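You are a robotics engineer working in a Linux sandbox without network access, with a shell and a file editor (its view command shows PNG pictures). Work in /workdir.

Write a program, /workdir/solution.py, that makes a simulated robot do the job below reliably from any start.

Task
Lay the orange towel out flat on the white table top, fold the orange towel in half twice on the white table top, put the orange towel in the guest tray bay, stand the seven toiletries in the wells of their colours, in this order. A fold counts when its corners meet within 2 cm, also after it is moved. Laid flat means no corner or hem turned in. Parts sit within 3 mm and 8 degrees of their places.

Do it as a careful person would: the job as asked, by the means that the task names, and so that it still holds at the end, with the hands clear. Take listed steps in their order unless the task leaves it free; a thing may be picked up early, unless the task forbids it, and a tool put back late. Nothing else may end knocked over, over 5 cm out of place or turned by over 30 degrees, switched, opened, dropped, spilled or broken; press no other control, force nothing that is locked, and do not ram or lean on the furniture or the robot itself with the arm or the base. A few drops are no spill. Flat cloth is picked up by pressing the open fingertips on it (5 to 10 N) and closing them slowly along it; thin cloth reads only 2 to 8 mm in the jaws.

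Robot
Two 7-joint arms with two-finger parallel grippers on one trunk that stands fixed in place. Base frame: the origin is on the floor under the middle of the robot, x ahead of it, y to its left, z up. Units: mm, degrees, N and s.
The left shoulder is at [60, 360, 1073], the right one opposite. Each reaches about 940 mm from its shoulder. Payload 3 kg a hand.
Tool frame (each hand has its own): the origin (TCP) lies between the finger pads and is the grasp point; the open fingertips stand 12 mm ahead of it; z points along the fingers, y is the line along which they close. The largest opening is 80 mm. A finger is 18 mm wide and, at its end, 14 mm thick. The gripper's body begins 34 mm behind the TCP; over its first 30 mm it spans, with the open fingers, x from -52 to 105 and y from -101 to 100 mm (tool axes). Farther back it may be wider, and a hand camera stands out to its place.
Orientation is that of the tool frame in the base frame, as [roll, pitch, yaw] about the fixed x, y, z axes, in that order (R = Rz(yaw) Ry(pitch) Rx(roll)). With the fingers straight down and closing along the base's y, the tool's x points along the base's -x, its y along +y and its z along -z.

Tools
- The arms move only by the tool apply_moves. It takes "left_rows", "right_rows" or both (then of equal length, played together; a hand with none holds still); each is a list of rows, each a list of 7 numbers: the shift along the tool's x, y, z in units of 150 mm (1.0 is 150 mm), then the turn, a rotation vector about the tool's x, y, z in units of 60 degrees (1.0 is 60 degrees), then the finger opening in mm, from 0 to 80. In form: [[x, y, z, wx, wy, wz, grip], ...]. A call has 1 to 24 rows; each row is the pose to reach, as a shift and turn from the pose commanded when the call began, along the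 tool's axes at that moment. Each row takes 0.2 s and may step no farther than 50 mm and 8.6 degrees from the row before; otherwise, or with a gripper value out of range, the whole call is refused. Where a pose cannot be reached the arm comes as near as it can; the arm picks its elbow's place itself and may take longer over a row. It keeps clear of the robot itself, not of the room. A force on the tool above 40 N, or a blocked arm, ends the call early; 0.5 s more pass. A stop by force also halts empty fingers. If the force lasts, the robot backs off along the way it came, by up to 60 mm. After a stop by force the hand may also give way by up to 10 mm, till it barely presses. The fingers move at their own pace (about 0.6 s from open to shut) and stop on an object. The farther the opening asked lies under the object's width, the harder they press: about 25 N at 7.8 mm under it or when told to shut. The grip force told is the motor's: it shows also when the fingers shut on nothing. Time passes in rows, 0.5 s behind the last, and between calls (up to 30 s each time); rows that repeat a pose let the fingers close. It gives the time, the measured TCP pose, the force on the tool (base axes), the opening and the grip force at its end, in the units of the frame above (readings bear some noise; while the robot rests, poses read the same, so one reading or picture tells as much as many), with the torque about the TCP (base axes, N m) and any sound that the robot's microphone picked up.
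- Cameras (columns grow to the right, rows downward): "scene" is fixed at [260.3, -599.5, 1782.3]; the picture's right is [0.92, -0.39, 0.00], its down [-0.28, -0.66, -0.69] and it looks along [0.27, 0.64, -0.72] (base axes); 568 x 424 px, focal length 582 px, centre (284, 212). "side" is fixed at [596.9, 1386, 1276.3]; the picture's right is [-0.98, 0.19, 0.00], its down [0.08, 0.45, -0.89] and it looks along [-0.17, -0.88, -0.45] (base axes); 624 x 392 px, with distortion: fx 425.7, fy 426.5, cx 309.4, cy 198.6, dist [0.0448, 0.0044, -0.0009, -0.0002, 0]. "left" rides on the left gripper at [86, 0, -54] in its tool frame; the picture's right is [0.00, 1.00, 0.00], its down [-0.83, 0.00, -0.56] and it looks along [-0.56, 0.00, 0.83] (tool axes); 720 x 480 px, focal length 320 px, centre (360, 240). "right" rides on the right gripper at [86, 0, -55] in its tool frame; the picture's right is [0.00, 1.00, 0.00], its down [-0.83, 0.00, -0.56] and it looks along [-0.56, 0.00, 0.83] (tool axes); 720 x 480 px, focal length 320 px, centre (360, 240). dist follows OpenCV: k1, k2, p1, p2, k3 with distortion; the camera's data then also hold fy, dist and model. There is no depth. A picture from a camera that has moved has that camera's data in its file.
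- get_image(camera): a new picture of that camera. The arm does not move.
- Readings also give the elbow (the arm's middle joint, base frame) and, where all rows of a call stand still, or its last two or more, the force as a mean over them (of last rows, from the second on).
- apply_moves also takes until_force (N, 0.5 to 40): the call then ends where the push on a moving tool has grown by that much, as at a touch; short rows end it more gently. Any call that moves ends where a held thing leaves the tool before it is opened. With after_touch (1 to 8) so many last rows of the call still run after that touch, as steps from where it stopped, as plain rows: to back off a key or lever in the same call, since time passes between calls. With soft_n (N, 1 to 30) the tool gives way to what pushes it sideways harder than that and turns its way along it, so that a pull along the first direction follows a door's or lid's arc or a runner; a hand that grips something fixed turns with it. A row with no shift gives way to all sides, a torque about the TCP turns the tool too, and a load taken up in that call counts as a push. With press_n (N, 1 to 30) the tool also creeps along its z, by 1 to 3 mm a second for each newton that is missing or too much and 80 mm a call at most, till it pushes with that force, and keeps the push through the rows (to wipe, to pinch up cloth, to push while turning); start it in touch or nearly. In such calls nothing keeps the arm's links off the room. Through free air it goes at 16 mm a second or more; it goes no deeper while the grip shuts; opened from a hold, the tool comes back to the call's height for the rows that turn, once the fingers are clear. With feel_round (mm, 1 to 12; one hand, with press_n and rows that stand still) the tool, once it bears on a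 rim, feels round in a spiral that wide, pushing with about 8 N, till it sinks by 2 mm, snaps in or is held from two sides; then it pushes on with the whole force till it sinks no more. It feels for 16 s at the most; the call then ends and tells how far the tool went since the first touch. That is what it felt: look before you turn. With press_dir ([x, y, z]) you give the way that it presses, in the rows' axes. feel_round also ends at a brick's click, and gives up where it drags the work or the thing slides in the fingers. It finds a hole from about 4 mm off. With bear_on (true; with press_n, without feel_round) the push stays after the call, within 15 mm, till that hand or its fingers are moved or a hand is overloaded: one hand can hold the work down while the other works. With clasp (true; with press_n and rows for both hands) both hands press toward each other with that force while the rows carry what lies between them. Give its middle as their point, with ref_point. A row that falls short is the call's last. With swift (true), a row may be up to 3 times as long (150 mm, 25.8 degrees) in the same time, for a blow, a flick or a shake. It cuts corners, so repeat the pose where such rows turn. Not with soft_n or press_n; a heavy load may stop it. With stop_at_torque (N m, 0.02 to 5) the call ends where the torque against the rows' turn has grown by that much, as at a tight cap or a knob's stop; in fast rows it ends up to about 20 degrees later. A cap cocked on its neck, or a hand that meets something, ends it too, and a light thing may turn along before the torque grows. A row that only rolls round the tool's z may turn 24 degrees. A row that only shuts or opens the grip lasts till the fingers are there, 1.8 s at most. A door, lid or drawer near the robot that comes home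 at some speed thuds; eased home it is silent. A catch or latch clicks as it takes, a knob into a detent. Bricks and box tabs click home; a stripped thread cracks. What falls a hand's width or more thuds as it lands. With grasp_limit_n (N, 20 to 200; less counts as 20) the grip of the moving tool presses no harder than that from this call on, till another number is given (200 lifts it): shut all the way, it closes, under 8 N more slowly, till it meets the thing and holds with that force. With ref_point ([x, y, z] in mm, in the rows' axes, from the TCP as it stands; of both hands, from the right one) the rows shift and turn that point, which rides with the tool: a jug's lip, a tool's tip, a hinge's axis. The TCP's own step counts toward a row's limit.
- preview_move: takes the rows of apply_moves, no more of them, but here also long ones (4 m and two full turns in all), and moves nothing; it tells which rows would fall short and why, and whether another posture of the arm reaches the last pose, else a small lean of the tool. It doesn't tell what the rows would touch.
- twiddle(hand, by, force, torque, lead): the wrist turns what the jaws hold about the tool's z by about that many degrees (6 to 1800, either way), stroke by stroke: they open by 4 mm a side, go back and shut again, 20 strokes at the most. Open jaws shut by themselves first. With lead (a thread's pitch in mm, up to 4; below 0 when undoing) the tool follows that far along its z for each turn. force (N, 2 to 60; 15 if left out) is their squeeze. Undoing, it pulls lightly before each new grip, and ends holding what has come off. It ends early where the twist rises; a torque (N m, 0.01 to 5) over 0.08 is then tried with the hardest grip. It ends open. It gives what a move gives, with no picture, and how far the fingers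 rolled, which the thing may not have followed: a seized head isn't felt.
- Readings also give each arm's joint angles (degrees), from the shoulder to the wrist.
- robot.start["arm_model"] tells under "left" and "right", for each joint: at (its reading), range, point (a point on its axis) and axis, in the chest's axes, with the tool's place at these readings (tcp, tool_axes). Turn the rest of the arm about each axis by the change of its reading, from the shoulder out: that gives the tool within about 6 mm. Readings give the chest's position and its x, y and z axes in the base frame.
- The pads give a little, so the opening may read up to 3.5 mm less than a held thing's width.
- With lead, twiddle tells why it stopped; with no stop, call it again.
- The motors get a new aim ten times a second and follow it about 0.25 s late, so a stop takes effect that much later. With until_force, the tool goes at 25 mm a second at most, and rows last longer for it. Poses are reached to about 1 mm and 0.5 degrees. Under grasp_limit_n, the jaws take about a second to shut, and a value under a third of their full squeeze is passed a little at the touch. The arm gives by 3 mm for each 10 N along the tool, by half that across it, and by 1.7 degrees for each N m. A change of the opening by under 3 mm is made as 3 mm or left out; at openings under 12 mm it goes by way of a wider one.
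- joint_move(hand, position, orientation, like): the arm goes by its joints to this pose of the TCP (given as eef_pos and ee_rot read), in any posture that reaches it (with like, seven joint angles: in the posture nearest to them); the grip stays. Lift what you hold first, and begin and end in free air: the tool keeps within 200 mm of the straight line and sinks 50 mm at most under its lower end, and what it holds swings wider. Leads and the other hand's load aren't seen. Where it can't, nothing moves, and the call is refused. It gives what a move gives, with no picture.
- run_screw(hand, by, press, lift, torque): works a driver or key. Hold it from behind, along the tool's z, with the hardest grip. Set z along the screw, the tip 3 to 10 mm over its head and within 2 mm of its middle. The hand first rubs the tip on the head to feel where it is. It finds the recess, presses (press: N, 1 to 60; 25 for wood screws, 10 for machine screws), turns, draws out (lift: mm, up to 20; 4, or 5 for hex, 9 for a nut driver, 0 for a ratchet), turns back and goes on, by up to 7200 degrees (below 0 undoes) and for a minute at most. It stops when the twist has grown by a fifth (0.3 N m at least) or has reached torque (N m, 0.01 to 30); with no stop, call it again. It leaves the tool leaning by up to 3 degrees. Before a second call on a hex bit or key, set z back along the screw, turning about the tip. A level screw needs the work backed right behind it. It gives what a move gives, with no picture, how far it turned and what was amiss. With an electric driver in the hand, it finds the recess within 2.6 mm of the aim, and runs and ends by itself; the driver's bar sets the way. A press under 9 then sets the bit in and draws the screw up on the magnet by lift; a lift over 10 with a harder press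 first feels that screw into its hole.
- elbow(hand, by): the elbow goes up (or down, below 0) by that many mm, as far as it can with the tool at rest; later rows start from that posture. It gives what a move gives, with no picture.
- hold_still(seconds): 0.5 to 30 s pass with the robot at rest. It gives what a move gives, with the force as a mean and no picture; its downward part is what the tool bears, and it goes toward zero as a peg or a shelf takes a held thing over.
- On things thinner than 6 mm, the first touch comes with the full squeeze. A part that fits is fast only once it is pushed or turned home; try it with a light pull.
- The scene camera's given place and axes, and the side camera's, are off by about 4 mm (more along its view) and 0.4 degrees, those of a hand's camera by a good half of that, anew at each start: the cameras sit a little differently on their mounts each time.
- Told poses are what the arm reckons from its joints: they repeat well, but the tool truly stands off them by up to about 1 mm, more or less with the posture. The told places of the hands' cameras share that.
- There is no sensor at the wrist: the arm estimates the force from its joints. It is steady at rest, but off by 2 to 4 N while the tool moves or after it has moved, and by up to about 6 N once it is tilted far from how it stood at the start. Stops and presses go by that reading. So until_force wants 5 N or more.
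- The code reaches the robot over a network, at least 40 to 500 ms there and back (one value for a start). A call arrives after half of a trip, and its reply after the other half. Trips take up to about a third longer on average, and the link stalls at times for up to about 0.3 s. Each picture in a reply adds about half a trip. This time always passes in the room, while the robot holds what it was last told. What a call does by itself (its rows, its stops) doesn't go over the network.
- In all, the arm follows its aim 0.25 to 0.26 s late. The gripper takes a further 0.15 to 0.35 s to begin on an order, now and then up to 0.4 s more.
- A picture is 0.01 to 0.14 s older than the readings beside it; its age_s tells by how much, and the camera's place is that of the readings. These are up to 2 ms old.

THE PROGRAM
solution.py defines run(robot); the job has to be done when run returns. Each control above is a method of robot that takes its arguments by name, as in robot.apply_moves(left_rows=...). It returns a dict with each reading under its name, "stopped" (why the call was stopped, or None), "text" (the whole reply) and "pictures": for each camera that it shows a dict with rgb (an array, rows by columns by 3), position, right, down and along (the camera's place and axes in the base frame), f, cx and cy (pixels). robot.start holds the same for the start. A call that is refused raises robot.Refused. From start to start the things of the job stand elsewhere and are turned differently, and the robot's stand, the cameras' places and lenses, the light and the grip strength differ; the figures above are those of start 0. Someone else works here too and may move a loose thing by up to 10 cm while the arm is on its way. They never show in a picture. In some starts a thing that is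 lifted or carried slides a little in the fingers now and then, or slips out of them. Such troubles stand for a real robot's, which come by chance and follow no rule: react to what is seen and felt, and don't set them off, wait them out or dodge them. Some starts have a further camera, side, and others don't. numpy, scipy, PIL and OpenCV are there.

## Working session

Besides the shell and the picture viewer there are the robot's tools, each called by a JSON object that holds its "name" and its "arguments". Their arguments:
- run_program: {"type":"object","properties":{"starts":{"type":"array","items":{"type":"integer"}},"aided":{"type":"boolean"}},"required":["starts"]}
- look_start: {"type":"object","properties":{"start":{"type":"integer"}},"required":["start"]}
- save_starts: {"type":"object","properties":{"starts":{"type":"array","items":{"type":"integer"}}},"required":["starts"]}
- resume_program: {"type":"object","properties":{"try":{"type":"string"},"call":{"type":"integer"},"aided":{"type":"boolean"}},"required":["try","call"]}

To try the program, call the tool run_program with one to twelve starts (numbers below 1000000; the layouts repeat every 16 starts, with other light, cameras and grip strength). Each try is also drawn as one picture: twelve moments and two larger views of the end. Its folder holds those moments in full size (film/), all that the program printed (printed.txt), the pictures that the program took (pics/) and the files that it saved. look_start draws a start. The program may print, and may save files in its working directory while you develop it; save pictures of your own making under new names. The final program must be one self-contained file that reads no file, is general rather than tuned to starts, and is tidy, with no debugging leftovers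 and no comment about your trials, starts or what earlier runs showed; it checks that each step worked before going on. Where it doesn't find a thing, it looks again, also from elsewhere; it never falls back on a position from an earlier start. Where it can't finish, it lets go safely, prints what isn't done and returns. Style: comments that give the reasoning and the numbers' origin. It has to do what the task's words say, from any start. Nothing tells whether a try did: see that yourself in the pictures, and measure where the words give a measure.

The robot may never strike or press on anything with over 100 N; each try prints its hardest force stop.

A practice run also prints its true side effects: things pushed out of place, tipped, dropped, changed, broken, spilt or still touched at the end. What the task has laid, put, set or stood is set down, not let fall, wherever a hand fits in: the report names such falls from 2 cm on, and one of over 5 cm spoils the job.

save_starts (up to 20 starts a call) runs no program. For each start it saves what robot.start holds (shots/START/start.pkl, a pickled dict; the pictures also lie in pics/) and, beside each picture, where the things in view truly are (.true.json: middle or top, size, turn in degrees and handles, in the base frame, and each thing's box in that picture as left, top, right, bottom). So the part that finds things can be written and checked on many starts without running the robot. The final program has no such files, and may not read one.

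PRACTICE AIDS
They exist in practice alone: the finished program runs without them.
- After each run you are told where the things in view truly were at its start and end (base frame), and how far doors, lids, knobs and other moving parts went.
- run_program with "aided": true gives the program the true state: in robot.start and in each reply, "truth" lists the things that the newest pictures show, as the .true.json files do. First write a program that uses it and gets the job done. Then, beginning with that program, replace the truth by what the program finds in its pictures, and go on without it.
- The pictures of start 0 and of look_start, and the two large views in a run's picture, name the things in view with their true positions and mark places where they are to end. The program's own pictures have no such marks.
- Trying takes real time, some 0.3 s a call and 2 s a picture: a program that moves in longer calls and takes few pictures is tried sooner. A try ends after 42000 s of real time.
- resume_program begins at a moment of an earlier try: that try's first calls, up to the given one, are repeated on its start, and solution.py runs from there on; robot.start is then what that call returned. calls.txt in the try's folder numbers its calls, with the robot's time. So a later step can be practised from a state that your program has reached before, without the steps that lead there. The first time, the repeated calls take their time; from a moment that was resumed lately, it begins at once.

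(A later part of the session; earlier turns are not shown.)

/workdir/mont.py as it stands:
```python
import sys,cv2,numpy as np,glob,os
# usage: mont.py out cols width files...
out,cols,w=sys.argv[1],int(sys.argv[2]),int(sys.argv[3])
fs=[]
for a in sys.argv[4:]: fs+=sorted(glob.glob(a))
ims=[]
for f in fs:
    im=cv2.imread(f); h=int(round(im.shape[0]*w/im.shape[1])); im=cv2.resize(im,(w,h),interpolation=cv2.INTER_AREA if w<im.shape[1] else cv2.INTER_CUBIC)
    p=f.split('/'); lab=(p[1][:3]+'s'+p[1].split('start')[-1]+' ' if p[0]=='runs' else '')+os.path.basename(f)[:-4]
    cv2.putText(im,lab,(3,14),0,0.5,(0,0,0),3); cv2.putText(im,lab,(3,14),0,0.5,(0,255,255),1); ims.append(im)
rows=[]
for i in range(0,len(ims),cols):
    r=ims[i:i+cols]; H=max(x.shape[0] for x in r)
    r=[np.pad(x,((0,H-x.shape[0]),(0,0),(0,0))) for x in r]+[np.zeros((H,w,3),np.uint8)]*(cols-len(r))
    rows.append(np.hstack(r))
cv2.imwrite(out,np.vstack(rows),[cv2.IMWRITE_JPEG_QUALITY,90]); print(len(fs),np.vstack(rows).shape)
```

```bash
cd /workdir; cat p/c_room.py p/d_outline.py
```

```text
# ---------------------------------------------------------------- the room

# The hand behind its fingers as boxes in the tool frame: body, the box on its back, camera, wrist.
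HAND_BOXES = [((-32, 32), (-102, 102), (-105, -34)), ((-53, -30), (-40, 40), (-100, -34)),
              ((30, 120), (-24, 24), (-100, -40)), ((-55, 55), (-55, 55), (-270, -100))]
WALL_FITTINGS = 75.     # how far the rail and the hand towel on it stand out from the wall


def hand_corners(pose):
    """The corners of each of the hand's boxes, fingers last."""
    return np.array([box_corners(box) for box in HAND_BOXES + finger_boxes(pose[6])]) @ axes(pose).T + pose[:3]


def crowds(offset, margin=0):
    """Whether a bottle, this far from the flat towel's near right corner, is in the way of the cloth or of a hand."""
    x, y = offset.T
    return (x < WIDTH + 60 + margin) & (y > -140 - margin) | (x < WIDTH + 135 + margin) & (y > -60 - margin)


class Room:
    """What is known of the table, the tray and the bottles, kept up to date from the pictures."""

    def __init__(self, arms):
        self.arms = arms
        self.loose = {}         # name -> (foot, axis) of the bottles that are not in their wells
        self.cloth = np.zeros((0, 3))       # points on the towel while it is on the table
        self.site = None        # the near right corner of the place kept free for laying out the towel
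        self.bay_top = Tray.FLOOR
        self.upset = set()      # names of the bottles that may have fallen over
        self.mirages = []       # places where a closer look showed no lying bottle after all
        self.seated = set()     # names of the bottles that are in their wells
        self.tray = self.near = self.far = self.left = self.right = None
        self.bare_wall = np.array([])       # values of y at which nothing hangs on the wall

    def survey(self):
        """Finds the tray, the table's edges and the bottles."""
        arms, pictures = self.arms, []
        for x, y, height in ((420, 280, 480), (480, 200, 520), (400, 480, 520)):
            arms.move({hand: [arms.viewpoint((x, y * SIDE[hand]), height, 12)] * 2 for hand in HANDS})
            pictures += [arms.picture(hand) for hand in HANDS]
            self.tray = next(filter(None, map(Tray.find, pictures)), None)
            if self.tray is None:
                continue
            # The search for each edge starts on the table, just outside the tray.
            low, high = self.tray.outline().min(0), self.tray.outline().max(0)
            self.near = table_edge(pictures, 0, self.tray.centre[0], -1, (high[1] + 30, high[1] + 600))
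            self.left = table_edge(pictures, 1, high[1] + 50, 1, (low[0], high[0] + 200))
            self.right = table_edge(pictures, 1, low[1] - 25, -1, (low[0], high[0] + 200))
            if None not in (self.near, self.left, self.right):
                break
        else:
            raise Trouble('the tray or the edges of the table were not found')
        pictures += self.scan()
        self.far = table_edge(pictures, 0, high[0] + 50, 1, (self.right + 30, self.left - 30))
        if self.far is None:
            raise Trouble('the far edge of the table was not found')
        arms.free_x = self.far - 230
        # The hand towel hangs down to about the bottles' caps; where it isn't seen to be absent, it counts as there.
        ys = np.arange(self.right - 100, self.left + 100, 10.)
        strip = grid(ys, TABLE + np.arange(100, 160., 10), self.far - WALL_FITTINGS + 10)[..., [2, 0, 1]]
        seen = sum(p.sample(p.clear, strip).sum(1) for p in pictures)
        blue = sum(p.sample(p.clear * p.colour('pale blue'), strip).sum(1) for p in pictures)
        self.bare_wall = ys[ndimage.binary_erosion((seen > 1.5) & (blue < .25 * seen), iterations=3)]

    def find_tray(self):
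        """Looks for the tray again, where it was and then round about."""
        for shift in ((0, 0), (0, -120), (0, 120), (100, 0)):
            x, y = self.tray.centre + shift
            tray = Tray.find(self.arms.look('right' if y < 60 else 'left', (max(x - 110, 380), y), 480, 12))
            if tray is not None:
                self.tray = tray
                return
        raise Trouble('the tray was not found')

    def scan(self):
        """Looks along the table for the bottles, from more places while one is in doubt. Returns the pictures."""
        pictures, best = [], {}
        x = min(self.near + 215, 560)
        views = [(x, self.right + along, 330, 35) for along in (170, 390, 610)]
        views += [(x - 70, self.right + along, 400, 8) for along in (230, 520)]
        views += [(x + 50, self.right + along, 300, 25) for along in (500, 280, 80)] + [(x - 20, self.right + 850, 420, 20)]
        for x, y, height, pitch in views:
            if len(pictures) >= 3 and all(name in best and best[name][2] > .65 for name in BOTTLES.keys() - self.seated):
                break
            pictures.append(self.arms.look('right' if y < 60 else 'left', (x, y), height, pitch))
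            for name, sighting in self.sightings(pictures[-1]).items():
                best[name] = max(sighting, best.get(name, sighting), key=SCORE)
        # A place known from close by is better than a sighting from afar, unless the bottle has moved.
        for name, (foot, axis, score) in best.items():
            if name not in self.loose or score > .65 and norm(foot - self.loose[name][0]) > 20:
                self.loose[name] = foot, axis
        return pictures

    def floor(self, xy):
        """The height of what a bottle would rest on: table, tray, or the towel in the bay."""
        uv = self.tray.local(xy)
        in_bay = np.all(np.abs(uv - Tray.BAY) < Tray.BAY_HALF, axis=-1)
        return np.where(in_bay, self.bay_top, np.where(np.all(np.abs(uv) < Tray.HALF, axis=-1), Tray.RIM, TABLE))

    def places(self, step, margin=10):
        """A grid of points on the table and the tray."""
        far = self.far or self.near + 700
        xy = grid(np.arange(self.near + margin, far - margin, step), np.arange(self.right + margin, self.left - margin, step), 0)
        return raised(xy[..., :2], self.floor(xy[..., :2]))

    def free_spots(self, near):
        """Places on the table with room for the hand all round, the nearest first."""
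        spots = self.places(30, 90).reshape(-1, 3)
        spots = spots[np.any(np.abs(self.tray.local(spots[:, :2])) > Tray.HALF + 60, axis=1) & (spots[:, 0] < self.far - 120)]
        if self.site is not None:
            spots = spots[~crowds(spots[:, :2] - self.site, 20)]
        crowd = np.linalg.norm(spots[:, None, :2] - self.obstacles()[::5, :2], axis=-1).min(1)
        return spots[np.argsort(np.linalg.norm(spots[:, :2] - near, axis=1) + 8 * np.maximum(110 - crowd, 0)
                                + 3 * np.maximum(spots[:, 0] - self.far + 170, 0))]

    def unhidden(self, picture):
        """A mask that leaves out the seated bottles."""
        mask = np.ones_like(picture.clear)
        for name in self.seated:
            picture.cover(mask, BOTTLES[name].body(self.tray.seat(name)), 2)
        return mask

    def sightings(self, picture):
        """Name -> (foot, axis, score) of the loose bottles that the picture shows, standing or lying."""
        places, found, ignore = self.places(3).reshape(-1, 3), {}, self.unhidden(picture)
        for index in range(7):
            picture.cover(ignore, self.tray.patch(index).reshape(-1, 3), 0)
        for name in sorted(BOTTLES.keys() - self.seated, key='white'.__eq__):   # white last: labels are white too
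            bottle = BOTTLES[name]
            best = bottle.find(picture, places, UP, ignore)
            if best[2] < .64 and name in self.upset:
                real = np.all([np.linalg.norm(places - place, axis=1) > 60 for place in self.mirages + [0]], axis=0)
                best = max(best, bottle.find_lying(picture, places[real], ignore), key=SCORE)
            if best[2] > (.54 if best[1][2] > .5 else .48):
                found[name] = best
                picture.cover(ignore, bottle.body(*best[:2]), 0)
        return found

    def confirm(self, picture, name, ways=(1,)):
        """Corrects the places of the bottles from a close picture, which must show the named one."""
        foot, axis = self.loose.pop(name)
        standing = {n: seen[:2] for n, seen in self.sightings(picture).items() if seen[2] > .62 and seen[1][2] > .5}
        self.loose.update(standing)
        if axis[2] < .5 and name not in standing:
            *place, score = BOTTLES[name].fit_lying(picture, foot, axis, ways)
            log('   lying', *place, score)
            if score > .45:
                self.loose[name] = tuple(place)
                return
            self.mirages.append(foot + axis * BOTTLES[name].height / 2)
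        if axis[2] < .5 or name not in standing:
            raise Trouble(f'the {name} bottle is not where it was')

    def check_wells(self):
        """Finds out which bottles stand in their wells, from beside the row, where a wrong height would show."""
        spot = self.tray.point([0, Tray.WELL + 85])
        picture = self.arms.look('right', spot, 320, 0, easy_yaw('right', spot, self.tray.angle + 90))
        tray = self.tray.refined(picture, 6, ignore=self.unhidden(picture))
        if tray.match < .35:
            raise Trouble('the tray is not where it was')
        self.tray, self.seated = tray, set()
        for name, bottle in BOTTLES.items():
            seat = tray.seat(name)
            feet = grid(*(seat[:2, None] + np.arange(-12, 13, 2.)), seat[2]).reshape(-1, 3)
            foot, _, score = bottle.find(picture, feet, span=(WELL_DEPTH + 10, 99))
            log('   well', name, foot - seat, score)
            if score > .4 and norm(foot - seat) < 4:
                self.seated.add(name)
                self.loose.pop(name, None)

    def obstacles(self, without=None, cloth=True):
        """Points on all the bottles but one, on the tray's rim and on the towel."""
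        bodies = [BOTTLES[name].body(*place) for name, place in self.loose.items() if name != without]
        bodies += [BOTTLES[name].body(self.tray.seat(name)) for name in self.seated]
        corners = self.tray.point((Tray.HALF - 4) * [[1, 1], [1, -1], [-1, -1], [-1, 1]])
        rim = raised(np.linspace(corners, np.roll(corners, 1, axis=0), 25).reshape(-1, 2), Tray.RIM)
        return np.vstack(bodies + [rim] + [self.cloth] * cloth)

    def clearance(self, pose, obstacles):
        """The least distance of the hand from the obstacles, the wall, the tray and, but for the fingers, the table."""
        turn, boxes = axes(pose), np.array(HAND_BOXES + finger_boxes(pose[6]), float)
        local = ((obstacles - pose[:3]) @ turn)[:, None]
        outside = np.maximum(boxes[..., 0] - local, local - boxes[..., 1])
        gap = np.min(np.linalg.norm(np.maximum(outside, 0), axis=-1) + np.minimum(outside.max(-1), 0))
        corners = hand_corners(pose)
        x, y, z = corners.reshape(-1, 3).T
        wall = self.far - x - np.where(z > TABLE + 280, WALL_FITTINGS, 8)
        # The hand towel hangs free, so it may be brushed where a bottle stands right under it.
        hung = (z > TABLE + 85) & (np.abs(y[:, None] - np.append(self.bare_wall, np.inf)).min(1) > 6)
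        soft = np.where(hung, (self.far - x - WALL_FITTINGS + 28) / 2, np.inf)
        body = corners[:len(HAND_BOXES)].reshape(-1, 3)
        over_tray = np.all(np.abs(self.tray.local(body[:, :2])) < Tray.HALF + 25, axis=1)
        height = body[:, 2] - np.where(over_tray, max(Tray.RIM, self.bay_top), TABLE)
        return min(gap, wall.min(), soft.min(), height.min())

# ---------------------------------------------------------------- the towel as seen from above

# `sides` point along the outline and `inward` between them; `bend` is how far the outline strays from the sides.
Corner = collections.namedtuple('Corner', 'point angle sides inward bend')


class Outline:
    """The towel in one picture, drawn on a level plane with a 1 mm grid."""

    def __init__(self, picture, room, z=TABLE + LAYER):
        self.origin = np.array([room.near - 40, room.right])
        points = grid(np.arange(self.origin[0], room.far), np.arange(room.right, room.left + 10), z)
        self.rgb, seen = picture.sample(picture.rgb, points), picture.sample(picture.clear, points) > .99
        orange = ndimage.binary_opening((picture.sample(picture.colour('towel'), points) > .5) & seen, iterations=2)
        self.mask = ndimage.binary_fill_holes(largest(orange))
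        self.area = self.mask.sum() / (WIDTH * LENGTH)      # as a share of the flat towel's
        if self.area < .02:
            raise Trouble('the towel is not in view')
        self.points = points[self.mask][:, :2]
        self.centre = self.points.mean(0)
        self.unseen = ndimage.binary_dilation(~seen, iterations=4)
        self.whole = not np.any(self.mask & self.unseen)
        # The contour runs anticlockwise in steps of 1 mm.
        line = max(cv2.findContours(self.mask.astype(np.uint8), cv2.RETR_EXTERNAL, cv2.CHAIN_APPROX_NONE)[0], key=len)
        line = ndimage.gaussian_filter1d(line[:, 0, ::-1].astype(float), 1.2, axis=0, mode='wrap')
        line = line if cv2.contourArea(line.astype(np.float32), True) > 0 else line[::-1]
        run = np.cumsum(np.linalg.norm(line - np.roll(line, 1, axis=0), axis=1))
        self.contour = self.origin + np.stack([np.interp(np.arange(run[-1]), run, v, period=run[-1]) for v in line.T], 1)
        self.corners = [corner for corner in self.find_corners() if corner.point[0] > room.near and corner.point[1] < room.left]

    def at(self, image, xy):
        return ndimage.map_coordinates(image, np.moveaxis(xy - self.origin, -1, 0), order=1, mode='nearest')

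    def find_corners(self, arm=32):
        back, ahead = (np.roll(self.contour, by, axis=0) - self.contour for by in (arm, -arm))
        angles = (bearing(back.T) - bearing(ahead.T)) % 360
        corners = []
        for i in np.nonzero((angles == ndimage.minimum_filter1d(angles, 41, mode='wrap')) & (angles < 130))[0]:
            if self.at(self.unseen, self.contour[i:i + 1])[0]:
                continue
            # Blur rounds the tip, so the corner is taken where its two sides would meet.
            sides = [self.contour.take(i + way * np.arange(6, arm + 6), axis=0, mode='wrap') for way in (-1, 1)]
            a, b = (unit(side[-8:].mean(0) - side[:8].mean(0)) for side in sides)
            bend = max(np.ptp(side @ normal(u)) for side, u in zip(sides, (a, b)))
            point = np.linalg.lstsq([normal(a), normal(b)], [sides[0].mean(0) @ normal(a), sides[1].mean(0) @ normal(b)])[0]
            if norm(point - self.contour[i]) > 6:
                point, bend = self.contour[i], bend + 3
            corners.append(Corner(point, (bearing(a) - bearing(b)) % 360, (a, b), unit(a + b), bend))
        return corners

    def edge(self, start, end):
        """The share of the way between two points along which a hem or its shadow shows."""
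        along = unit(end - start)
        offsets = grid(np.arange(20, norm(end - start) - 20), np.arange(-30, 31.), 0)
        light = self.at(self.rgb[..., 0] + self.rgb[..., 2], start + offsets[..., :2] @ np.array([along, normal(along)]))
        steps = np.abs(ndimage.gaussian_filter(np.log(light + .02), (5, 1.2), order=(0, 1)))[::4]
        best = np.zeros(steps.shape[1])
        for row in np.minimum(steps / .03, 1):      # the best path that strays by 1 mm in 4 at most
            best = ndimage.maximum_filter1d(best, 3) + row
        return best.max() / len(steps)
```

```bash
cd /workdir; for s in 48 49 50 52; do echo == $s; grep -n -A12 "RESULT flat" runs/034_start$s/log.txt | cut -c1-260; tail -12 runs/034_start$s/log.txt | cut -c1-300; done; cat om.py lg.sh
```

```text
== 48
165:RESULT flat 109 314 1.0
166-[110] apply 4s t=320.4  L [301.6 651.8 917.2] [-176.   -1.  103.] F [ 1.6  1.2 -2. ] gap 55.5 [ 24 -45 -78 153 -57  59 -86] R [282.3 116.1 905.9] [ 180.    0. -103.] F [ 2.2  0.7 -0.7] gap 54.0 [ 23  14  41 132 -15  38  -2] 
167-[111] apply 5s t=323.8  L [273.6 682.5 756.4] [180.   0.  90.] F [0.  2.1 0.3] gap 49.6 [  44  -53 -118  147  -88   44  -90] R [273.4 250.4 756.1] [-180.    0.  -90.] F [ 0.7 -0.1  4.6] gap 50.9 [ 44  50  28 101 -35  38   2] 
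168-     TRUTH [[264, 237, 743], [558, 233, 743], [558, 709, 745], [262, 705, 743]] 1.0 748.0
169-[112] apply 10s t=327.4 {'press_n': 7} L [274.8 681.9 755.9] [180.  -0.  90.] F [1.6 0.8 4.8] gap 4.7 [  44  -53 -118  147  -89   44  -89] 
170-     TRUTH [[264, 237, 743], [560, 240, 743], [536, 715, 745], [274, 702, 745]] 0.98 758.0
171-[113] apply 13s t=330.9 {'press_n': 7} R [273.9 250.4 755.8] [-180.    0.  -90.] F [1.1 1.6 7.1] gap 4.4 [ 44  50  28 101 -35  38   3] 
172-     TRUTH [[273, 238, 743], [536, 235, 743], [537, 711, 744], [274, 702, 745]] 0.95 758.0
173-[114] apply 13s t=334.3  L [398.4 693.  866.4] [-180.    0.   90.] F [-0.7 -2.7 -2.3] gap 4.6 [  54  -49 -101  137  -65   55  -91] R [399.  248.7 867. ] [180.  -0. -90.] F [ 1.4  3.5 -0.1] gap 4.3 [ 35  45  32  90 -28  53 -14] 
174-     TRUTH [[398, 236, 854], [533, 237, 743], [533, 710, 745], [397, 713, 855]] 0.56 869.0
175-[115] get_i 1s t=None {'camera': 'left'} 
176-   outline [471.7 618.5] area 0.2 False [([538.0, 709.0], 92, 1.1), ([373.0, 707.0], 93, 1.8)]
177-   corner [539.2 712.4] [-1.5 -3.2]
[124] get_i 1s t=None {'camera': 'left'} 
   outline [466.5 473.5] area 0.51 True [([391.0, 225.0], 78, 1.3), ([541.0, 235.0], 88, 1.1), ([543.0, 714.0], 87, 1.7), ([395.0, 721.0], 81, 2.3)]
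   sides [150.7 479.5 148.7 496.8] area 0.51
RESULT fold1 124 352 [14, 21, 465, 465, 473, 473]
Traceback (most recent call last):
  File "solution.py", line 1721, in run
    corners = folder.fold_across(corners); spread_of('fold2')
  File "solution.py", line 1609, in fold_across
    along = unit(corners[2] + corners[3] - corners[0] - corners[1])
                 ~~~~~~~^^^
TypeError: 'NoneType' object is not subscriptable

== 49
172:RESULT flat 98 295 0.97
173-[99] apply 4s t=301.5  L [414.2 430.8 756. ] [180.   0.  92.] F [ 0.5 -0.5  3.9] gap 49.0 [   3   20   -6  157   39    3 -129] R [429.2  -5.2 756.5] [180.   0. -88.] F [-1.  -1.2  2.3] gap 50.4 [ 54  31  -8 132  14  18 -57] 
174-     TRUTH [[694, 453, 743], [402, 453, 743], [418, -24, 743], [705, -11, 750]] 0.97 750.0
175-[100] apply 2s t=302.4  L [414.2 430.6 755.3] [179.   0.  92.] F [-1.  -0.4  7.5] gap 48.8 [   2   20   -5  157   39    3 -129] R [429.3  -5.1 755.6] [-180.    0.  -89.] F [-1.6 -1.6  5.3] gap 50.3 [ 54  31  -8 132  13  18 -57] 
176-     TRUTH [[694, 453, 743], [402, 453, 744], [418, -23, 743], [705, -11, 750]] 0.97 750.0
177-[101] apply 10s t=306.1 {'press_n': 7} L [414.4 430.9 755.6] [180.   0.  92.] F [ 2.6 -1.6  6.7] gap 4.3 [   3   20   -5  157   39    3 -129] 
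178-     TRUTH [[674, 460, 743], [413, 452, 745], [418, -23, 743], [705, -11, 750]] 0.96 759.0
179-[102] apply 16s t=310.2 {'press_n': 7} R [430.1  -4.8 755.9] [180.  -0. -89.] F [0.  1.  6.1] gap 4.2 [ 54  31  -8 132  13  18 -57] 
180-     TRUTH [[674, 460, 743], [413, 452, 745], [429, -20, 746], [689, -17, 749]] 0.96 759.0
181-[103] apply 11s t=313.7  L [536.5 430.1 866.6] [-180.    0.   92.] F [-0.2 -0.1 -0.1] gap 4.3 [  22   12  -29  141   12   30 -105] R [546.9  -1.6 866.4] [180.  -0. -88.] F [ 0.1 -1.1 -1.2] gap 4.2 [ 48  26 -12 115   8  39 -61] 
182-     TRUTH [[672, 460, 743], [535, 451, 856], [546, -17, 856], [682, -18, 749]] 0.57 869.0
183-[104] get_i 1s t=None {'camera': 'left'} 
184-   outline [612.4 354.1] area 0.22 False [([514.0, 400.0], 32, 9.8), ([674.0, 456.0], 95, 2.5), ([508.0, 451.0], 75, 1.9)]
[110] get_i 1s t=None {'camera': 'left'} 
   outline [609.9 218. ] area 0.51 True [([545.0, -32.0], 80, 1.0), ([696.0, -17.0], 82, 2.6), ([681.0, 459.0], 85, 1.0), ([530.0, 463.0], 79, 1.7)]
   sides [152.2 475.9 151.2 495.5] area 0.51
RESULT fold1 110 329 [15, 16, 461, 467, 471, 476]
Traceback (most recent call last):
  File "solution.py", line 1721, in run
    corners = folder.fold_across(corners); spread_of('fold2')
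  File "solution.py", line 1609, in fold_across
    along = unit(corners[2] + corners[3] - corners[0] - corners[1])
                 ~~~~~~~^^^
TypeError: 'NoneType' object is not subscriptable

== 50
116:RESULT flat 68 194 1.0
117-[69] apply 4s t=200.4  L [317.9 555.9 900.2] [-178.    7.   95.] F [-0.1 -0.7  2.1] gap 51.6 [ 23 -41 -73 162 -47  50 -91] R [309.5  90.7 893.8] [180.  -0. -94.] F [ 0.  -1.5  0.6] gap 51.5 [ 29  13  32 134 -11  36 -17] 
118-[70] apply 4s t=202.6  L [307.8 568.  757.7] [180.   8.  90.] F [-0.3 -1.6  2.8] gap 51.6 [  63  -37 -126  156  -74   27  -83] R [308.3 134.4 755.6] [-180.   -0.  -90.] F [-2.  -2.3  4.8] gap 51.4 [ 40  37  20 123 -29  25  -7] 
119-     TRUTH [[298, 117, 743], [592, 114, 743], [592, 592, 746], [297, 584, 744]] 1.0 748.0
120-[71] apply 17s t=207.3 {'press_n': 7} L [308.1 568.2 756.2] [180.   8.  90.] F [-0.3  0.3  7.3] gap 4.3 [  63  -38 -126  156  -74   27  -83] 
121-     TRUTH [[298, 117, 743], [595, 121, 743], [570, 598, 746], [308, 582, 743]] 0.97 757.0
122-[72] apply 13s t=210.7 {'press_n': 7} R [308.5 134.8 755.3] [-180.   -0.  -89.] F [-1.8  1.1  6.4] gap 4.2 [ 40  37  20 122 -29  26  -7] 
123-     TRUTH [[308, 118, 743], [570, 116, 744], [572, 593, 745], [308, 582, 743]] 0.95 757.0
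124-[73] apply 14s t=213.4  L [432.9 572.3 867.7] [-180.   -0.   90.] F [0.4 1.9 0.8] gap 4.2 [  64  -29 -100  147  -51   39  -84] R [435.2 129.  866.7] [180.   0. -90.] F [-1.1 -0.2 -1.2] gap 4.2 [ 27  30  26 112 -19  42 -25] 
125-     TRUTH [[434, 113, 854], [570, 117, 744], [567, 592, 747], [432, 588, 857]] 0.56 871.0
126-[74] get_i 2s t=None {'camera': 'left'} 
127-   outline [508.2 493.5] area 0.21 False [([413.0, 517.0], 5, 4.6), ([571.0, 593.0], 89, 1.0), ([410.0, 583.0], 78, 7.3)]
128-   corner [572.2 593.6] [-0.9 -0.9]
[83] get_i 1s t=None {'camera': 'left'} 
   outline [503.2 354.5] area 0.51 True [([427.0, 107.0], 76, 1.9), ([581.0, 115.0], 84, 1.8), ([582.0, 594.0], 89, 1.0), ([431.0, 602.0], 80, 1.7)]
   sides [153.7 479.  150.8 495.5] area 0.51
RESULT fold1 83 230 [17, 17, 468, 471, 472, 475]
Traceback (most recent call last):
  File "solution.py", line 1721, in run
    corners = folder.fold_across(corners); spread_of('fold2')
  File "solution.py", line 1609, in fold_across
    along = unit(corners[2] + corners[3] - corners[0] - corners[1])
                 ~~~~~~~^^^
TypeError: 'NoneType' object is not subscriptable

== 52
96:RESULT flat 58 159 0.96
97-[59] apply 4s t=165.8  L [352.8 502.5 823.9] [180.   8.  91.] F [ 1.2 -0.9  1.2] gap 49.5 [  58  -11  -93  166  -14   18 -111] R [351.8  64.8 821.3] [-180.   -0.  -89.] F [ 0.1  0.4 -1.4] gap 48.8 [ 28  23  25 133 -22  27 -20] 
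98-[60] apply 4s t=167.6  L [353.4 502.  756. ] [180.   8.  91.] F [-0.5 -1.9  6.6] gap 49.2 [ 111  -22 -152  161  -40    6  -92] R [352.5  65.4 755.4] [-180.    0.  -89.] F [ 0.1 -1.3  6.5] gap 48.8 [ 34  33  18 130 -29  20 -14] 
99-     TRUTH [[638, 57, 743], [345, 47, 744], [343, 524, 743], [630, 517, 743]] 0.96 748.0
100-[61] apply 13s t=170.8 {'press_n': 7} L [354.  503.2 755.9] [180.   8.  91.] F [ 1.9 -1.1  6.7] gap 4.3 [ 110  -22 -152  161  -40    6  -92] 
101-     TRUTH [[638, 57, 743], [345, 47, 744], [351, 522, 743], [617, 526, 743]] 0.97 756.0
102-[62] apply 18s t=174.8 {'press_n': 7} R [353.7  65.7 755.3] [-179.    0.  -90.] F [ 1.5 -0.9  6.7] gap 4.0 [ 34  33  18 130 -30  20 -14] 
103-     TRUTH [[620, 47, 743], [353, 50, 745], [351, 522, 743], [617, 526, 743]] 0.97 756.0
104-[63] apply 18s t=178.1  L [470.1 496.2 867.6] [-180.    0.   91.] F [ 0.5  0.5 -0.2] gap 4.3 [  94   -9 -115  150  -17   28  -95] R [478.4  70.4 865.6] [180.   0. -89.] F [ 0.3  0.9 -0.4] gap 4.0 [ 21  28  26 116 -18  40 -33] 
105-     TRUTH [[618, 48, 743], [478, 55, 855], [468, 517, 857], [608, 527, 743]] 0.58 869.0
106-[64] get_i 1s t=None {'camera': 'left'} 
107-   outline [544.2 425.6] area 0.21 False [([608.0, 527.0], 89, 1.1), ([444.0, 517.0], 89, 1.4)]
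108-   corner [610.6 517.2] [-2.3  9.5]
[73] get_i 1s t=None {'camera': 'left'} 
   outline [542.5 285.3] area 0.52 True [([472.0, 35.0], 79, 1.9), ([623.0, 48.0], 84, 1.3), ([615.0, 527.0], 88, 1.0), ([465.0, 532.0], 77, 1.7)]
   sides [151.5 479.1 150.7 496.9] area 0.52
RESULT fold1 73 196 [12, 16, 467, 470, 475, 478]
Traceback (most recent call last):
  File "solution.py", line 1721, in run
    corners = folder.fold_across(corners); spread_of('fold2')
  File "solution.py", line 1609, in fold_across
    along = unit(corners[2] + corners[3] - corners[0] - corners[1])
                 ~~~~~~~^^^
TypeError: 'NoneType' object is not subscriptable

import sys,cv2,numpy as np,glob,os
# om.py run width maxcols [first] [starts...]: one row of outline pictures per start
run,w,cols,first=sys.argv[1],int(sys.argv[2]),int(sys.argv[3]),int(sys.argv[4])
ds=[f'runs/{run}_start{s}' for s in sys.argv[5:]] or sorted(glob.glob(f'runs/{run}_start*'))
rows=[]; h=int(w*520/700)
for d in ds:
    fs=sorted(glob.glob(d+'/o_*.jpg')); fs=fs[first:][:cols]; r=[]
    if not fs: continue
    for f in fs:
        im=cv2.resize(cv2.imread(f),(w,h),interpolation=cv2.INTER_AREA); lab=d.split('start')[1]+' '+os.path.basename(f)[2:-4]
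        cv2.putText(im,lab,(3,14),0,.5,(0,0,0),3); cv2.putText(im,lab,(3,14),0,.5,(0,255,255),1); r.append(im)
    rows.append(np.hstack(r+[np.zeros((h,w,3),np.uint8)]*(cols-len(r))))
cv2.imwrite('v/m.jpg',np.vstack(rows),[cv2.IMWRITE_JPEG_QUALITY,88])
#!/bin/bash
# lg.sh run start from to : compact log between two calls
awk -v a=$3 -v b=$4 '/^\[[0-9]+\]/{n=substr($1,2)+0} n>=a&&n<=b' runs/$1_start$2/log.txt | grep -v "get_i" | sed -E 's/\[ +/[/g; s/  +/ /g; s/\.([] ])/\1/g; s/\(the readings.*//; s/apply [0-9]+s //' | cut -c1-${5:-230}
```

```bash
cd /workdir; python3 mont.py v/m.jpg 3 640 runs/034_start48/o_124.jpg runs/034_start49/o_110.jpg runs/034_start50/o_083.jpg runs/034_start52/o_073.jpg runs/034_start54/o_056.jpg runs/034_start58/o_047.jpg; for s in 48 49 50 51 52 53 54 55 58 61 63; do echo == $s; grep -B14 "RESULT fold1" runs/034_start$s/log.txt | grep -E "TRUTH|outline" | tail -3| cut -c1-200; done
```

```text
6 (950, 1920, 3)
== 48
     TRUTH [[506, 242, 761], [533, 237, 743], [534, 710, 746], [511, 710, 763]] 0.51 776.0
     TRUTH [[538, 245, 762], [534, 237, 743], [535, 710, 743], [543, 710, 755]] 0.51 762.0
   outline [466.5 473.5] area 0.51 True [([391.0, 225.0], 78, 1.3), ([541.0, 235.0], 88, 1.1), ([543.0, 714.0], 87, 1.7), ([395.0, 721.0], 81, 2.3)]
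== 49
     TRUTH [[672, 459, 743], [646, 455, 763], [658, -13, 764], [683, -17, 751]] 0.5 776.0
     TRUTH [[673, 459, 743], [679, 454, 756], [693, -7, 757], [685, -17, 747]] 0.51 759.0
   outline [609.9 218. ] area 0.51 True [([545.0, -32.0], 80, 1.0), ([696.0, -17.0], 82, 2.6), ([681.0, 459.0], 85, 1.0), ([530.0, 463.0], 79, 1.7)]
== 50
     TRUTH [[543, 118, 761], [570, 117, 744], [567, 592, 747], [546, 588, 764]] 0.49 778.0
     TRUTH [[577, 120, 758], [570, 117, 743], [567, 592, 743], [580, 588, 754]] 0.5 758.0
   outline [503.2 354.5] area 0.51 True [([427.0, 107.0], 76, 1.9), ([581.0, 115.0], 84, 1.8), ([582.0, 594.0], 89, 1.0), ([431.0, 602.0], 80, 1.7)]
== 51
     TRUTH [[603, 16, 761], [631, 9, 743], [652, 481, 743], [629, 482, 775]] 0.52 775.0
     TRUTH [[635, 16, 760], [631, 9, 743], [652, 481, 743], [643, 482, 753]] 0.52 760.0
   outline [570.3 248.6] area 0.53 True [([485.0, 3.0], 79, 1.5), ([636.0, 7.0], 86, 1.9), ([651.0, 483.0], 98, 4.1), ([506.0, 493.0], 76, 4.8)]
== 52
     TRUTH [[618, 48, 743], [591, 52, 762], [581, 527, 765], [611, 526, 743]] 0.5 777.0
     TRUTH [[618, 48, 743], [621, 56, 756], [616, 523, 754], [611, 526, 743]] 0.51 760.0
   outline [542.5 285.3] area 0.52 True [([472.0, 35.0], 79, 1.9), ([623.0, 48.0], 84, 1.3), ([615.0, 527.0], 88, 1.0), ([465.0, 532.0], 77, 1.7)]
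== 53
     TRUTH [[582, 109, 758], [578, 107, 743], [567, 582, 743], [580, 575, 754]] 0.51 759.0
     TRUTH [[582, 109, 758], [578, 107, 743], [567, 582, 744], [580, 575, 754]] 0.51 759.0
   outline [504.4 342.7] area 0.51 True [([432.0, 96.0], 79, 2.2), ([583.0, 104.0], 83, 1.9), ([580.0, 582.0], 88, 0.9), ([431.0, 586.0], 76, 4.6)]
== 54
     TRUTH [[678, 10, 743], [649, 16, 761], [660, 478, 772], [684, 487, 743]] 0.51 775.0
     TRUTH [[678, 10, 743], [682, 17, 756], [683, 473, 751], [684, 487, 743]] 0.52 758.0
   outline [609.1 243.3] area 0.52 True [([532.0, -3.0], 80, 2.2), ([684.0, 7.0], 87, 1.8), ([684.0, 482.0], 87, 0.9), ([539.0, 492.0], 75, 2.1)]
== 55
     TRUTH [[614, 120, 761], [639, 117, 744], [634, 592, 743], [608, 591, 761]] 0.5 775.0
     TRUTH [[647, 121, 756], [639, 117, 743], [634, 592, 743], [641, 591, 752]] 0.5 760.0
   outline [569.6 354.6] area 0.51 True [([497.0, 107.0], 80, 1.4), ([650.0, 116.0], 85, 2.1), ([642.0, 596.0], 89, 1.2), ([493.0, 601.0], 83, 1.3)]
== 58
     TRUTH [[678, 8, 762], [706, 7, 743], [720, 484, 743], [695, 482, 762]] 0.5 776.0
     TRUTH [[711, 9, 758], [706, 7, 743], [721, 484, 743], [728, 479, 752]] 0.51 761.0
   outline [643.9 246.1] area 0.51 True [([562.0, 1.0], 78, 1.8), ([712.0, 2.0], 86, 2.0), ([731.0, 483.0], 84, 1.5), ([579.0, 498.0], 77, 1.7)]
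== 61
     TRUTH [[628, 14, 751], [605, 24, 772], [613, 491, 777], [638, 491, 743]] 0.51 778.0
     TRUTH [[628, 14, 750], [636, 23, 751], [635, 487, 751], [638, 491, 743]] 0.51 761.0
   outline [560.9 252.4] area 0.52 True [([484.0, 3.0], 79, 1.5), ([635.0, 18.0], 83, 8.1), ([637.0, 492.0], 87, 1.4), ([490.0, 502.0], 79, 1.4)]
== 63
     TRUTH [[597, 129, 760], [625, 128, 743], [625, 606, 743], [599, 607, 764]] 0.49 778.0
     TRUTH [[631, 132, 756], [626, 128, 743], [625, 606, 743], [632, 605, 754]] 0.49 760.0
   outline [556.5 366.4] area 0.51 True [([483.0, 117.0], 80, 1.8), ([634.0, 128.0], 88, 2.1), ([636.0, 609.0], 83, 1.5), ([485.0, 615.0], 79, 1.8)]
```

View /workdir/v/m.jpg

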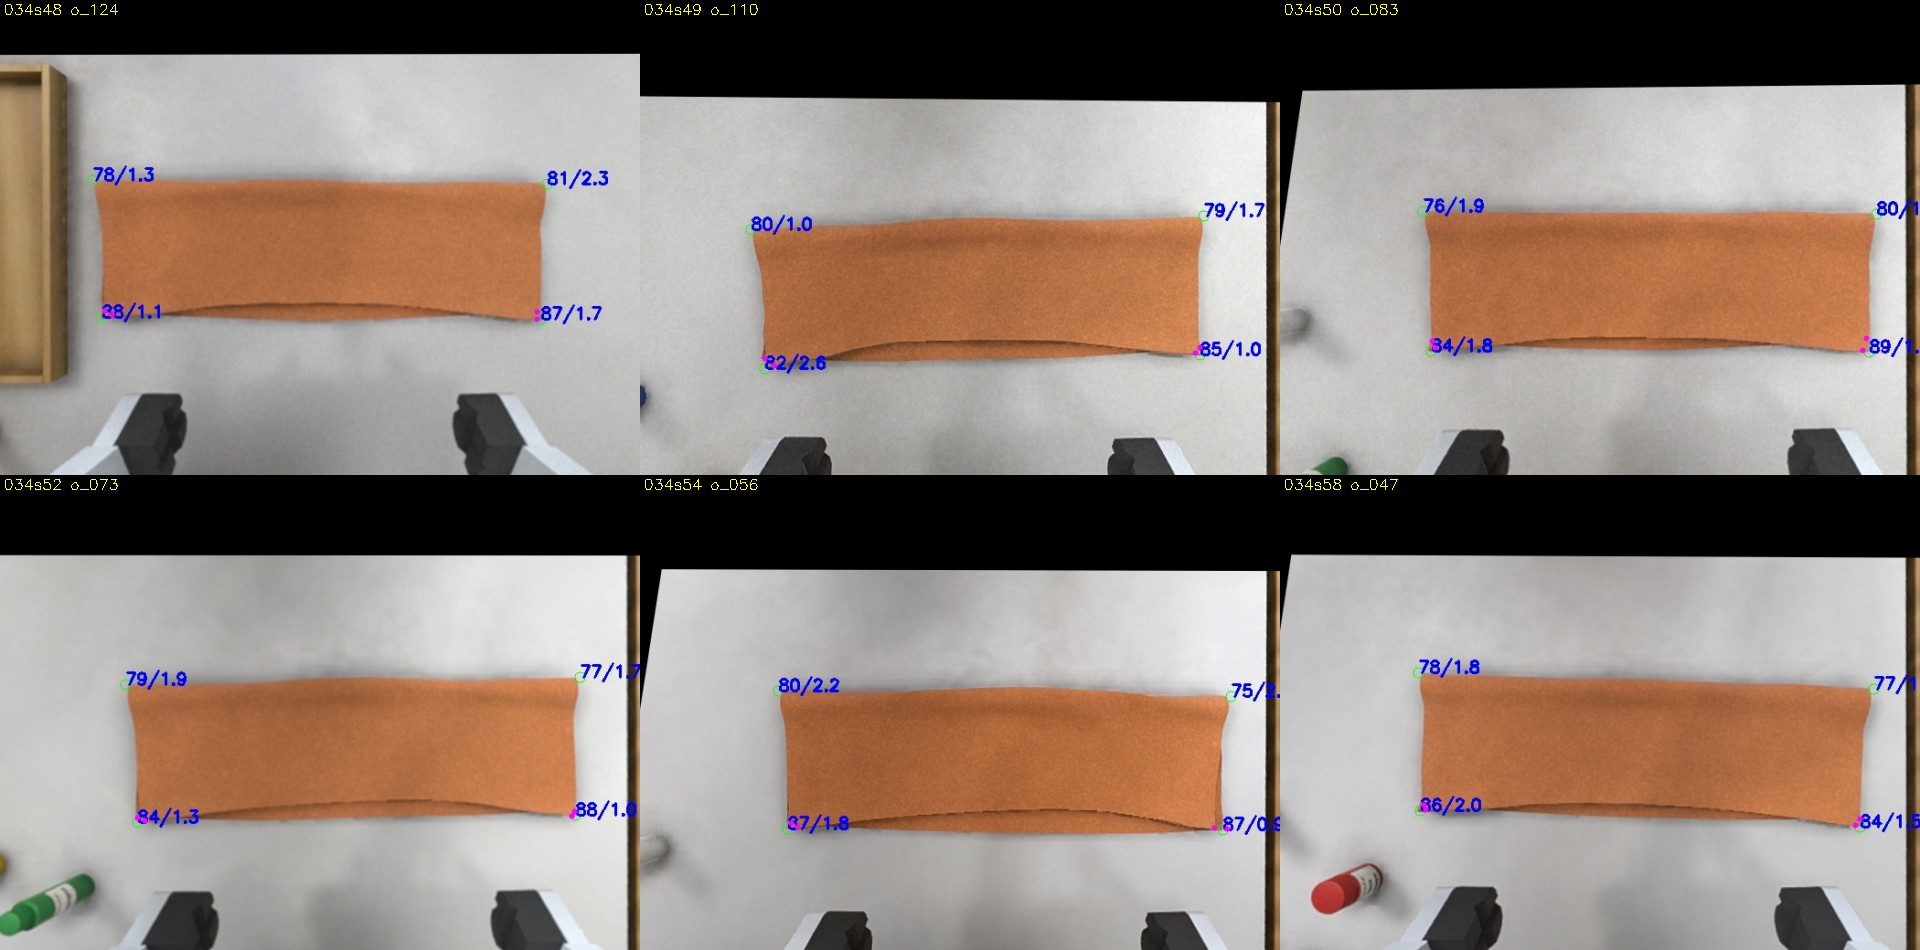

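```bash
cd /workdir; ls runs/034_start48 runs/034_start48/film; ls runs/034_start48/pics | tail -8; cat dev.py | head -60
```

```text
runs/034_start48:
calls.txt
film
film.png
log.txt
o_034.jpg
o_036.jpg
o_042.jpg
o_052.jpg
o_064.jpg
o_080.jpg
o_094.jpg
o_109.jpg
o_115.jpg
o_116.jpg
o_124.jpg
pics
printed.txt
solution.py

runs/034_start48/film:
00_0s.png
01_21s.png
02_46s.png
03_66s.png
04_91s.png
05_113s.png
06_135s.png
07_169s.png
08_207s.png
09_257s.png
10_304s.png
11_352s.png
139_left.json
139_left.png
146_left.json
146_left.png
147_right.json
147_right.png
156_left.json
156_left.png
import json,cv2,numpy as np,pickle,glob,os
def load(f):
    d=json.load(open(f[:-4]+'.json')); d={k:(np.array(v) if isinstance(v,list) else v) for k,v in d.items()}
    d['rgb']=cv2.imread(f)[:,:,::-1].copy(); return d
def things(s):
    T={}
    for f in glob.glob(f'shots/{s}/pics/*.true.json'):
        for t in json.load(open(f))['things']: T[t['name']]=t
    return T
def proj(p,X):
    d=np.asarray(X,float)-p['position']; z=d@p['along']
    return np.stack([p['cx']+p['f']*(d@p['right'])/z,p['cy']+p['f']*(d@p['down'])/z],-1)
def ortho(p,x0,x1,y0,y1,z=743,s=1.):
    X,Y=np.meshgrid(np.arange(x0,x1,s),np.arange(y0,y1,s),indexing='ij')
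    uv=proj(p,np.stack([X,Y,np.full(X.shape,z)],-1)).astype(np.float32)-.5
    return cv2.remap(p['rgb'],uv[...,0],uv[...,1],cv2.INTER_CUBIC)
def pic_of(run,call):
    import re
    calls=[int(m.group(1)) for m in re.finditer(r'^\[(\d+)\] get_i',open(run+'/log.txt').read(),re.M)]
    pics=[f for f in sorted(glob.glob(run+'/pics/*.png'),key=lambda f:int(os.path.basename(f).split('_')[0])) if not os.path.basename(f).startswith('000')]
    return pics[len(pics)-len(calls)+calls.index(call)]
def draw(o,pts=(),label=''):
    im=np.ascontiguousarray(np.clip(o.rgb*200,0,255).astype(np.uint8)[...,::-1])
    f=lambda p: tuple((np.array(p[:2])-o.origin)[::-1].round().astype(int).tolist())
    for k in o.corners:
        cv2.circle(im,f(k.point),6,(0,255,0),1); cv2.putText(im,'%.0f/%.1f'%(k.angle,k.bend),f(k.point),0,.5,(255,0,0))
    for q in pts: cv2.circle(im,f(q),2,(255,0,255),-1)
    return im
```

```bash
cd /workdir; python3 -c "
import cv2
im=cv2.imread('runs/034_start48/film.png'); print(im.shape)
im=cv2.imread('runs/034_start48/film/11_352s.png'); print(im.shape)
"; python3 mont.py v/m.jpg 2 900 runs/034_start48/film/11_352s.png runs/034_start48/pics/156_left.png
```

```text
(1000, 1280, 3)
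(400, 640, 3)
2 (600, 1800, 3)
```

View /workdir/v/m.jpg

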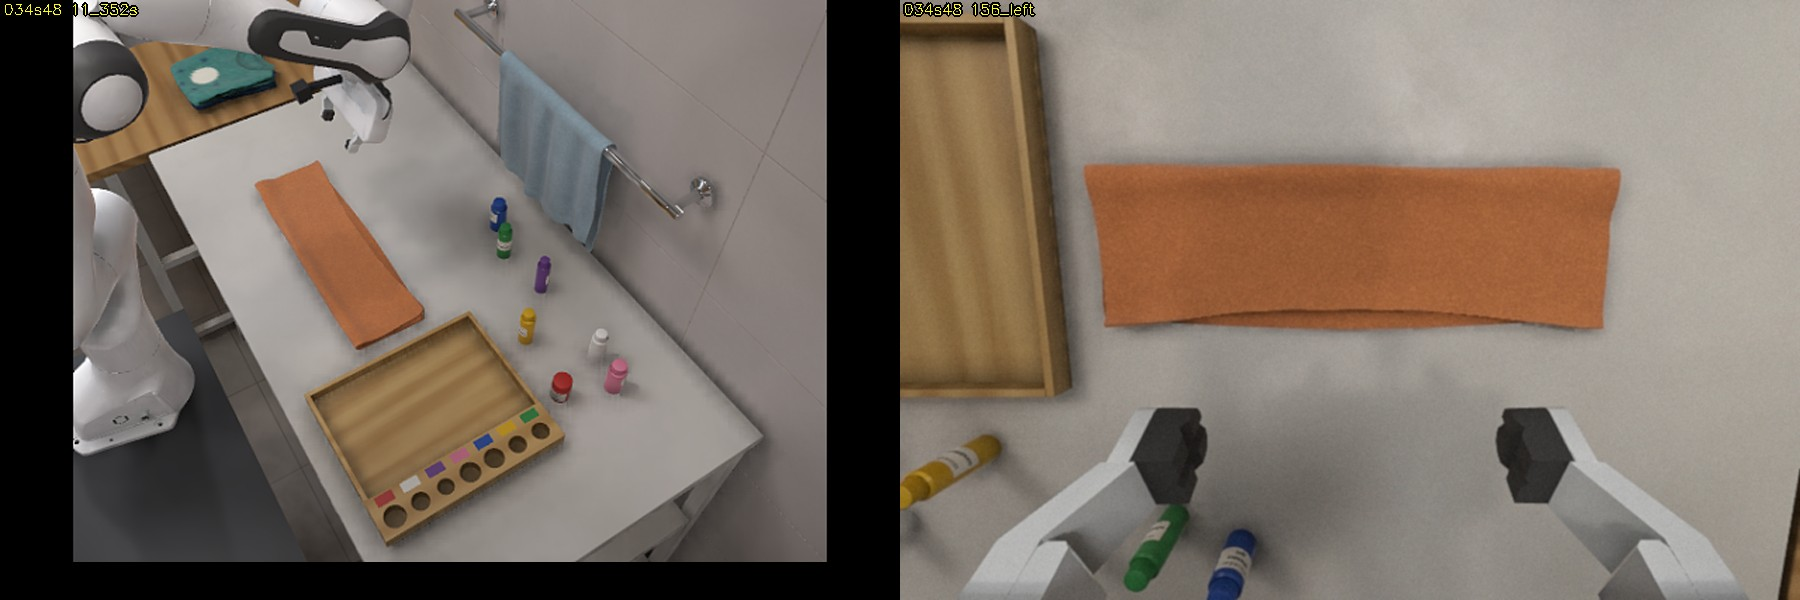

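```bash
cd /workdir; for d in runs/034_start*; do echo "== $d $(grep '^site' $d/log.txt | cut -c1-60) $(grep -B6 'RESULT flat' $d/log.txt | grep outline | tail -1 | sed -E 's/.*True//; s/\.0//g')"; grep -B3 TROUBLE $d/log.txt | grep -vE "TRUTH|outline" | sed -E 's/\[ +/[/g; s/  +/ /g; s/\.([] ])/\1/g; s/\(the readings.*//; s/apply [0-9]+s //' | grep -E "TROUBLE|N" | cut -c1-210; done
```

```text
== runs/034_start48 site [268.7 228.7] []  [([261, 230], 84, 2.3), ([559, 228], 90, 1.7), ([558, 712], 86, 1.3), ([260, 705], 88, 1.4)]
[58] t=148.9 {'press_n': 7} L [280 721 752.4] [180 0 116] F [0.9 -0.8 0.4] gap 40.9 [-61 24 1 149 -3 8 -120] row 3 (left hand): the force on the tool passed its limit at 40 N 
TROUBLE the arm was stopped: stopped in row 3 (left hand): the force on the tool passed its limit at 40 N 
== runs/034_start49 site [398.3 -18.1] []  [([418, -28], 91, 1.3), ([708, -16], 86, 2.7), ([695, 455], 83, 1.9), ([402, 452], 91, 1.6)]
TROUBLE the fingers missed the towel
[62] t=184.6 {'press_n': 7} R [410.1 -4 752.7] [180 -0 -89] F [-0.5 -0.6 0.6] gap 34.5 [14 34 26 132 -41 22 -16] row 4 (right hand): the force on the tool passed its limit at 40 N 
TROUBLE the arm was stopped: stopped in row 4 (right hand): the force on the tool passed its limit at 40 N 
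== runs/034_start50 site [301.9 109.8] []  [([297, 112], 85, 1.6), ([594, 111], 87, 1.1), ([591, 594], 90, 1.4), ([295, 587], 86, 1.6)]
[34] t=92.7 {'press_n': 7} L [309.1 585.5 752.6] [180 0 120] F [1.7 -0.6 1.3] gap 22.1 [-36 19 2 162 32 -1 -126] row 5 (left hand): the force on the tool passed its limit at 40 N 
TROUBLE the arm was stopped: stopped in row 5 (left hand): the force on the tool passed its limit at 40 N 
== runs/034_start51 site [369.8  10.4] []  [([362, 18], 87, 2.4), ([656, 4], 92, 1.5), ([671, 485], 92, 1.5), ([376, 489], 90, 1.2)]
[52] t=156.9 {'press_n': 7} L [380.7 484.1 752.6] [-180 0 118] F [0.6 -1.1 0.5] gap 31.2 [-20 19 0 162 5 -1 -87] row 5 (left hand): the force on the tool passed its limit at 40 N 
TROUBLE the arm was stopped: stopped in row 5 (left hand): the force on the tool passed its limit at 40 N 
[58] t=174.6 {'press_n': 7} L [380.6 481.4 752.3] [-180 0 124] F [0.3 -1.1 0.2] gap 22.0 [-19 19 0 162 9 -1 -83] row 5 (left hand): the force on the tool passed its limit at 40 N 
TROUBLE the arm was stopped: stopped in row 5 (left hand): the force on the tool passed its limit at 40 N 
== runs/034_start52 site [338.5  51.7] ['purple']  [([341, 43], 90, 1.4), ([639, 52], 83, 1.4), ([630, 517], 85, 2.2), ([341, 523], 93, 1.1)]
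TROUBLE the fingers missed the towel
== runs/034_start53 site [309.3 101. ] []  [([304, 105], 88, 1.2), ([601, 102], 85, 1.7), ([592, 586], 87, 1.6), ([296, 578], 82, 1.6)]
[36] t=103.7 {'press_n': 7} L [321 580.4 752.7] [180 0 122] F [1.2 -0.1 0.6] gap 40.9 [-36 19 1 162 24 -1 -117] row 3 (left hand): the force on the tool passed its limit at 40 N 
TROUBLE the arm was stopped: stopped in row 3 (left hand): the force on the tool passed its limit at 40 N 
[45] t=129.4 {'press_n': 7} L [313.1 573.9 752.7] [-180 0 123] F [0.6 0.1 -0.4] gap 2.5 [-34 19 2 162 34 -1 -123] row 7 (left hand): the force on the tool passed its limit at 40 N 
TROUBLE the arm was stopped: stopped in row 7 (left hand): the force on the tool passed its limit at 40 N 
[54] t=154.6 {'press_n': 7} L [314.7 578.4 752.6] [180 0 122] F [-0.3 -0.5 -0.1] gap 3.9 [-30 19 0 160 43 0 -131] row 7 (left hand): the force on the tool passed its limit at 40 N 
TROUBLE the arm was stopped: stopped in row 7 (left hand): the force on the tool passed its limit at 40 N 
[63] t=178.8 {'press_n': 7} L [313.2 576.9 752.9] [180 0 122] F [-0.2 -0.3 -0.6] gap 40.9 [-24 20 -4 159 54 2 -140] row 3 (left hand): the force on the tool passed its limit at 40 N 
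TROUBLE the arm was stopped: stopped in row 3 (left hand): the force on the tool passed its limit at 40 N 
== runs/034_start54 site [401.6  10.4] []  [([399, 2], 90, 1), ([700, 10], 89, 1.4), ([702, 480], 82, 1.4), ([407, 483], 92, 1)]
== runs/034_start55 site [371.2 111.6] []  [([367, 114], 85, 2), ([665, 112], 85, 1.3), ([659, 594], 88, 0.7), ([361, 586], 85, 1.1)]
[34] t=100.2 {'press_n': 7} L [376.2 581.4 752.5] [-180 0 120] F [-4.5 -0.3 -1.9] gap 43.2 [-30 21 -2 155 12 4 -104] row 3 (left hand): the force on the tool passed its limit at 40 N 
TROUBLE the arm was stopped: stopped in row 3 (left hand): the force on the tool passed its limit at 40 N 
== runs/034_start56 site [320.2  20. ] []  [([288, 35], 93, 1.3), ([581, 8], 90, 1.4), ([614, 489], 89, 1.1), ([320, 500], 90, 1)]
[50] t=106.9 {'press_n': 7} L [341.4 479.9 755.4] [180 -30 120] F [-0.9 0 -0.6] gap 40.1 [-26 17 9 157 -70 34 -10] row 3 (left hand): the force on the tool passed its limit at 40 N 
TROUBLE the arm was stopped: stopped in row 3 (left hand): the force on the tool passed its limit at 40 N 
== runs/034_start58 site [430.3  10.5] []  [([432, 8], 93, 1.4), ([729, 8], 89, 1.5), ([742, 480], 83, 1.9), ([448, 487], 92, 1.3)]
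== runs/034_start61 site [357.6  11.4] ['red']  [([357, 18], 91, 1.2), ([651, 19], 93, 3.4), ([656, 486], 91, 1.7), ([359, 498], 90, 1.3)]
== runs/034_start63 site [341.8 130.2] ['green']  [([355, 117], 94, 1.7), ([647, 131], 85, 2.2), ([646, 599], 80, 2), ([354, 598], 91, 1)]
```

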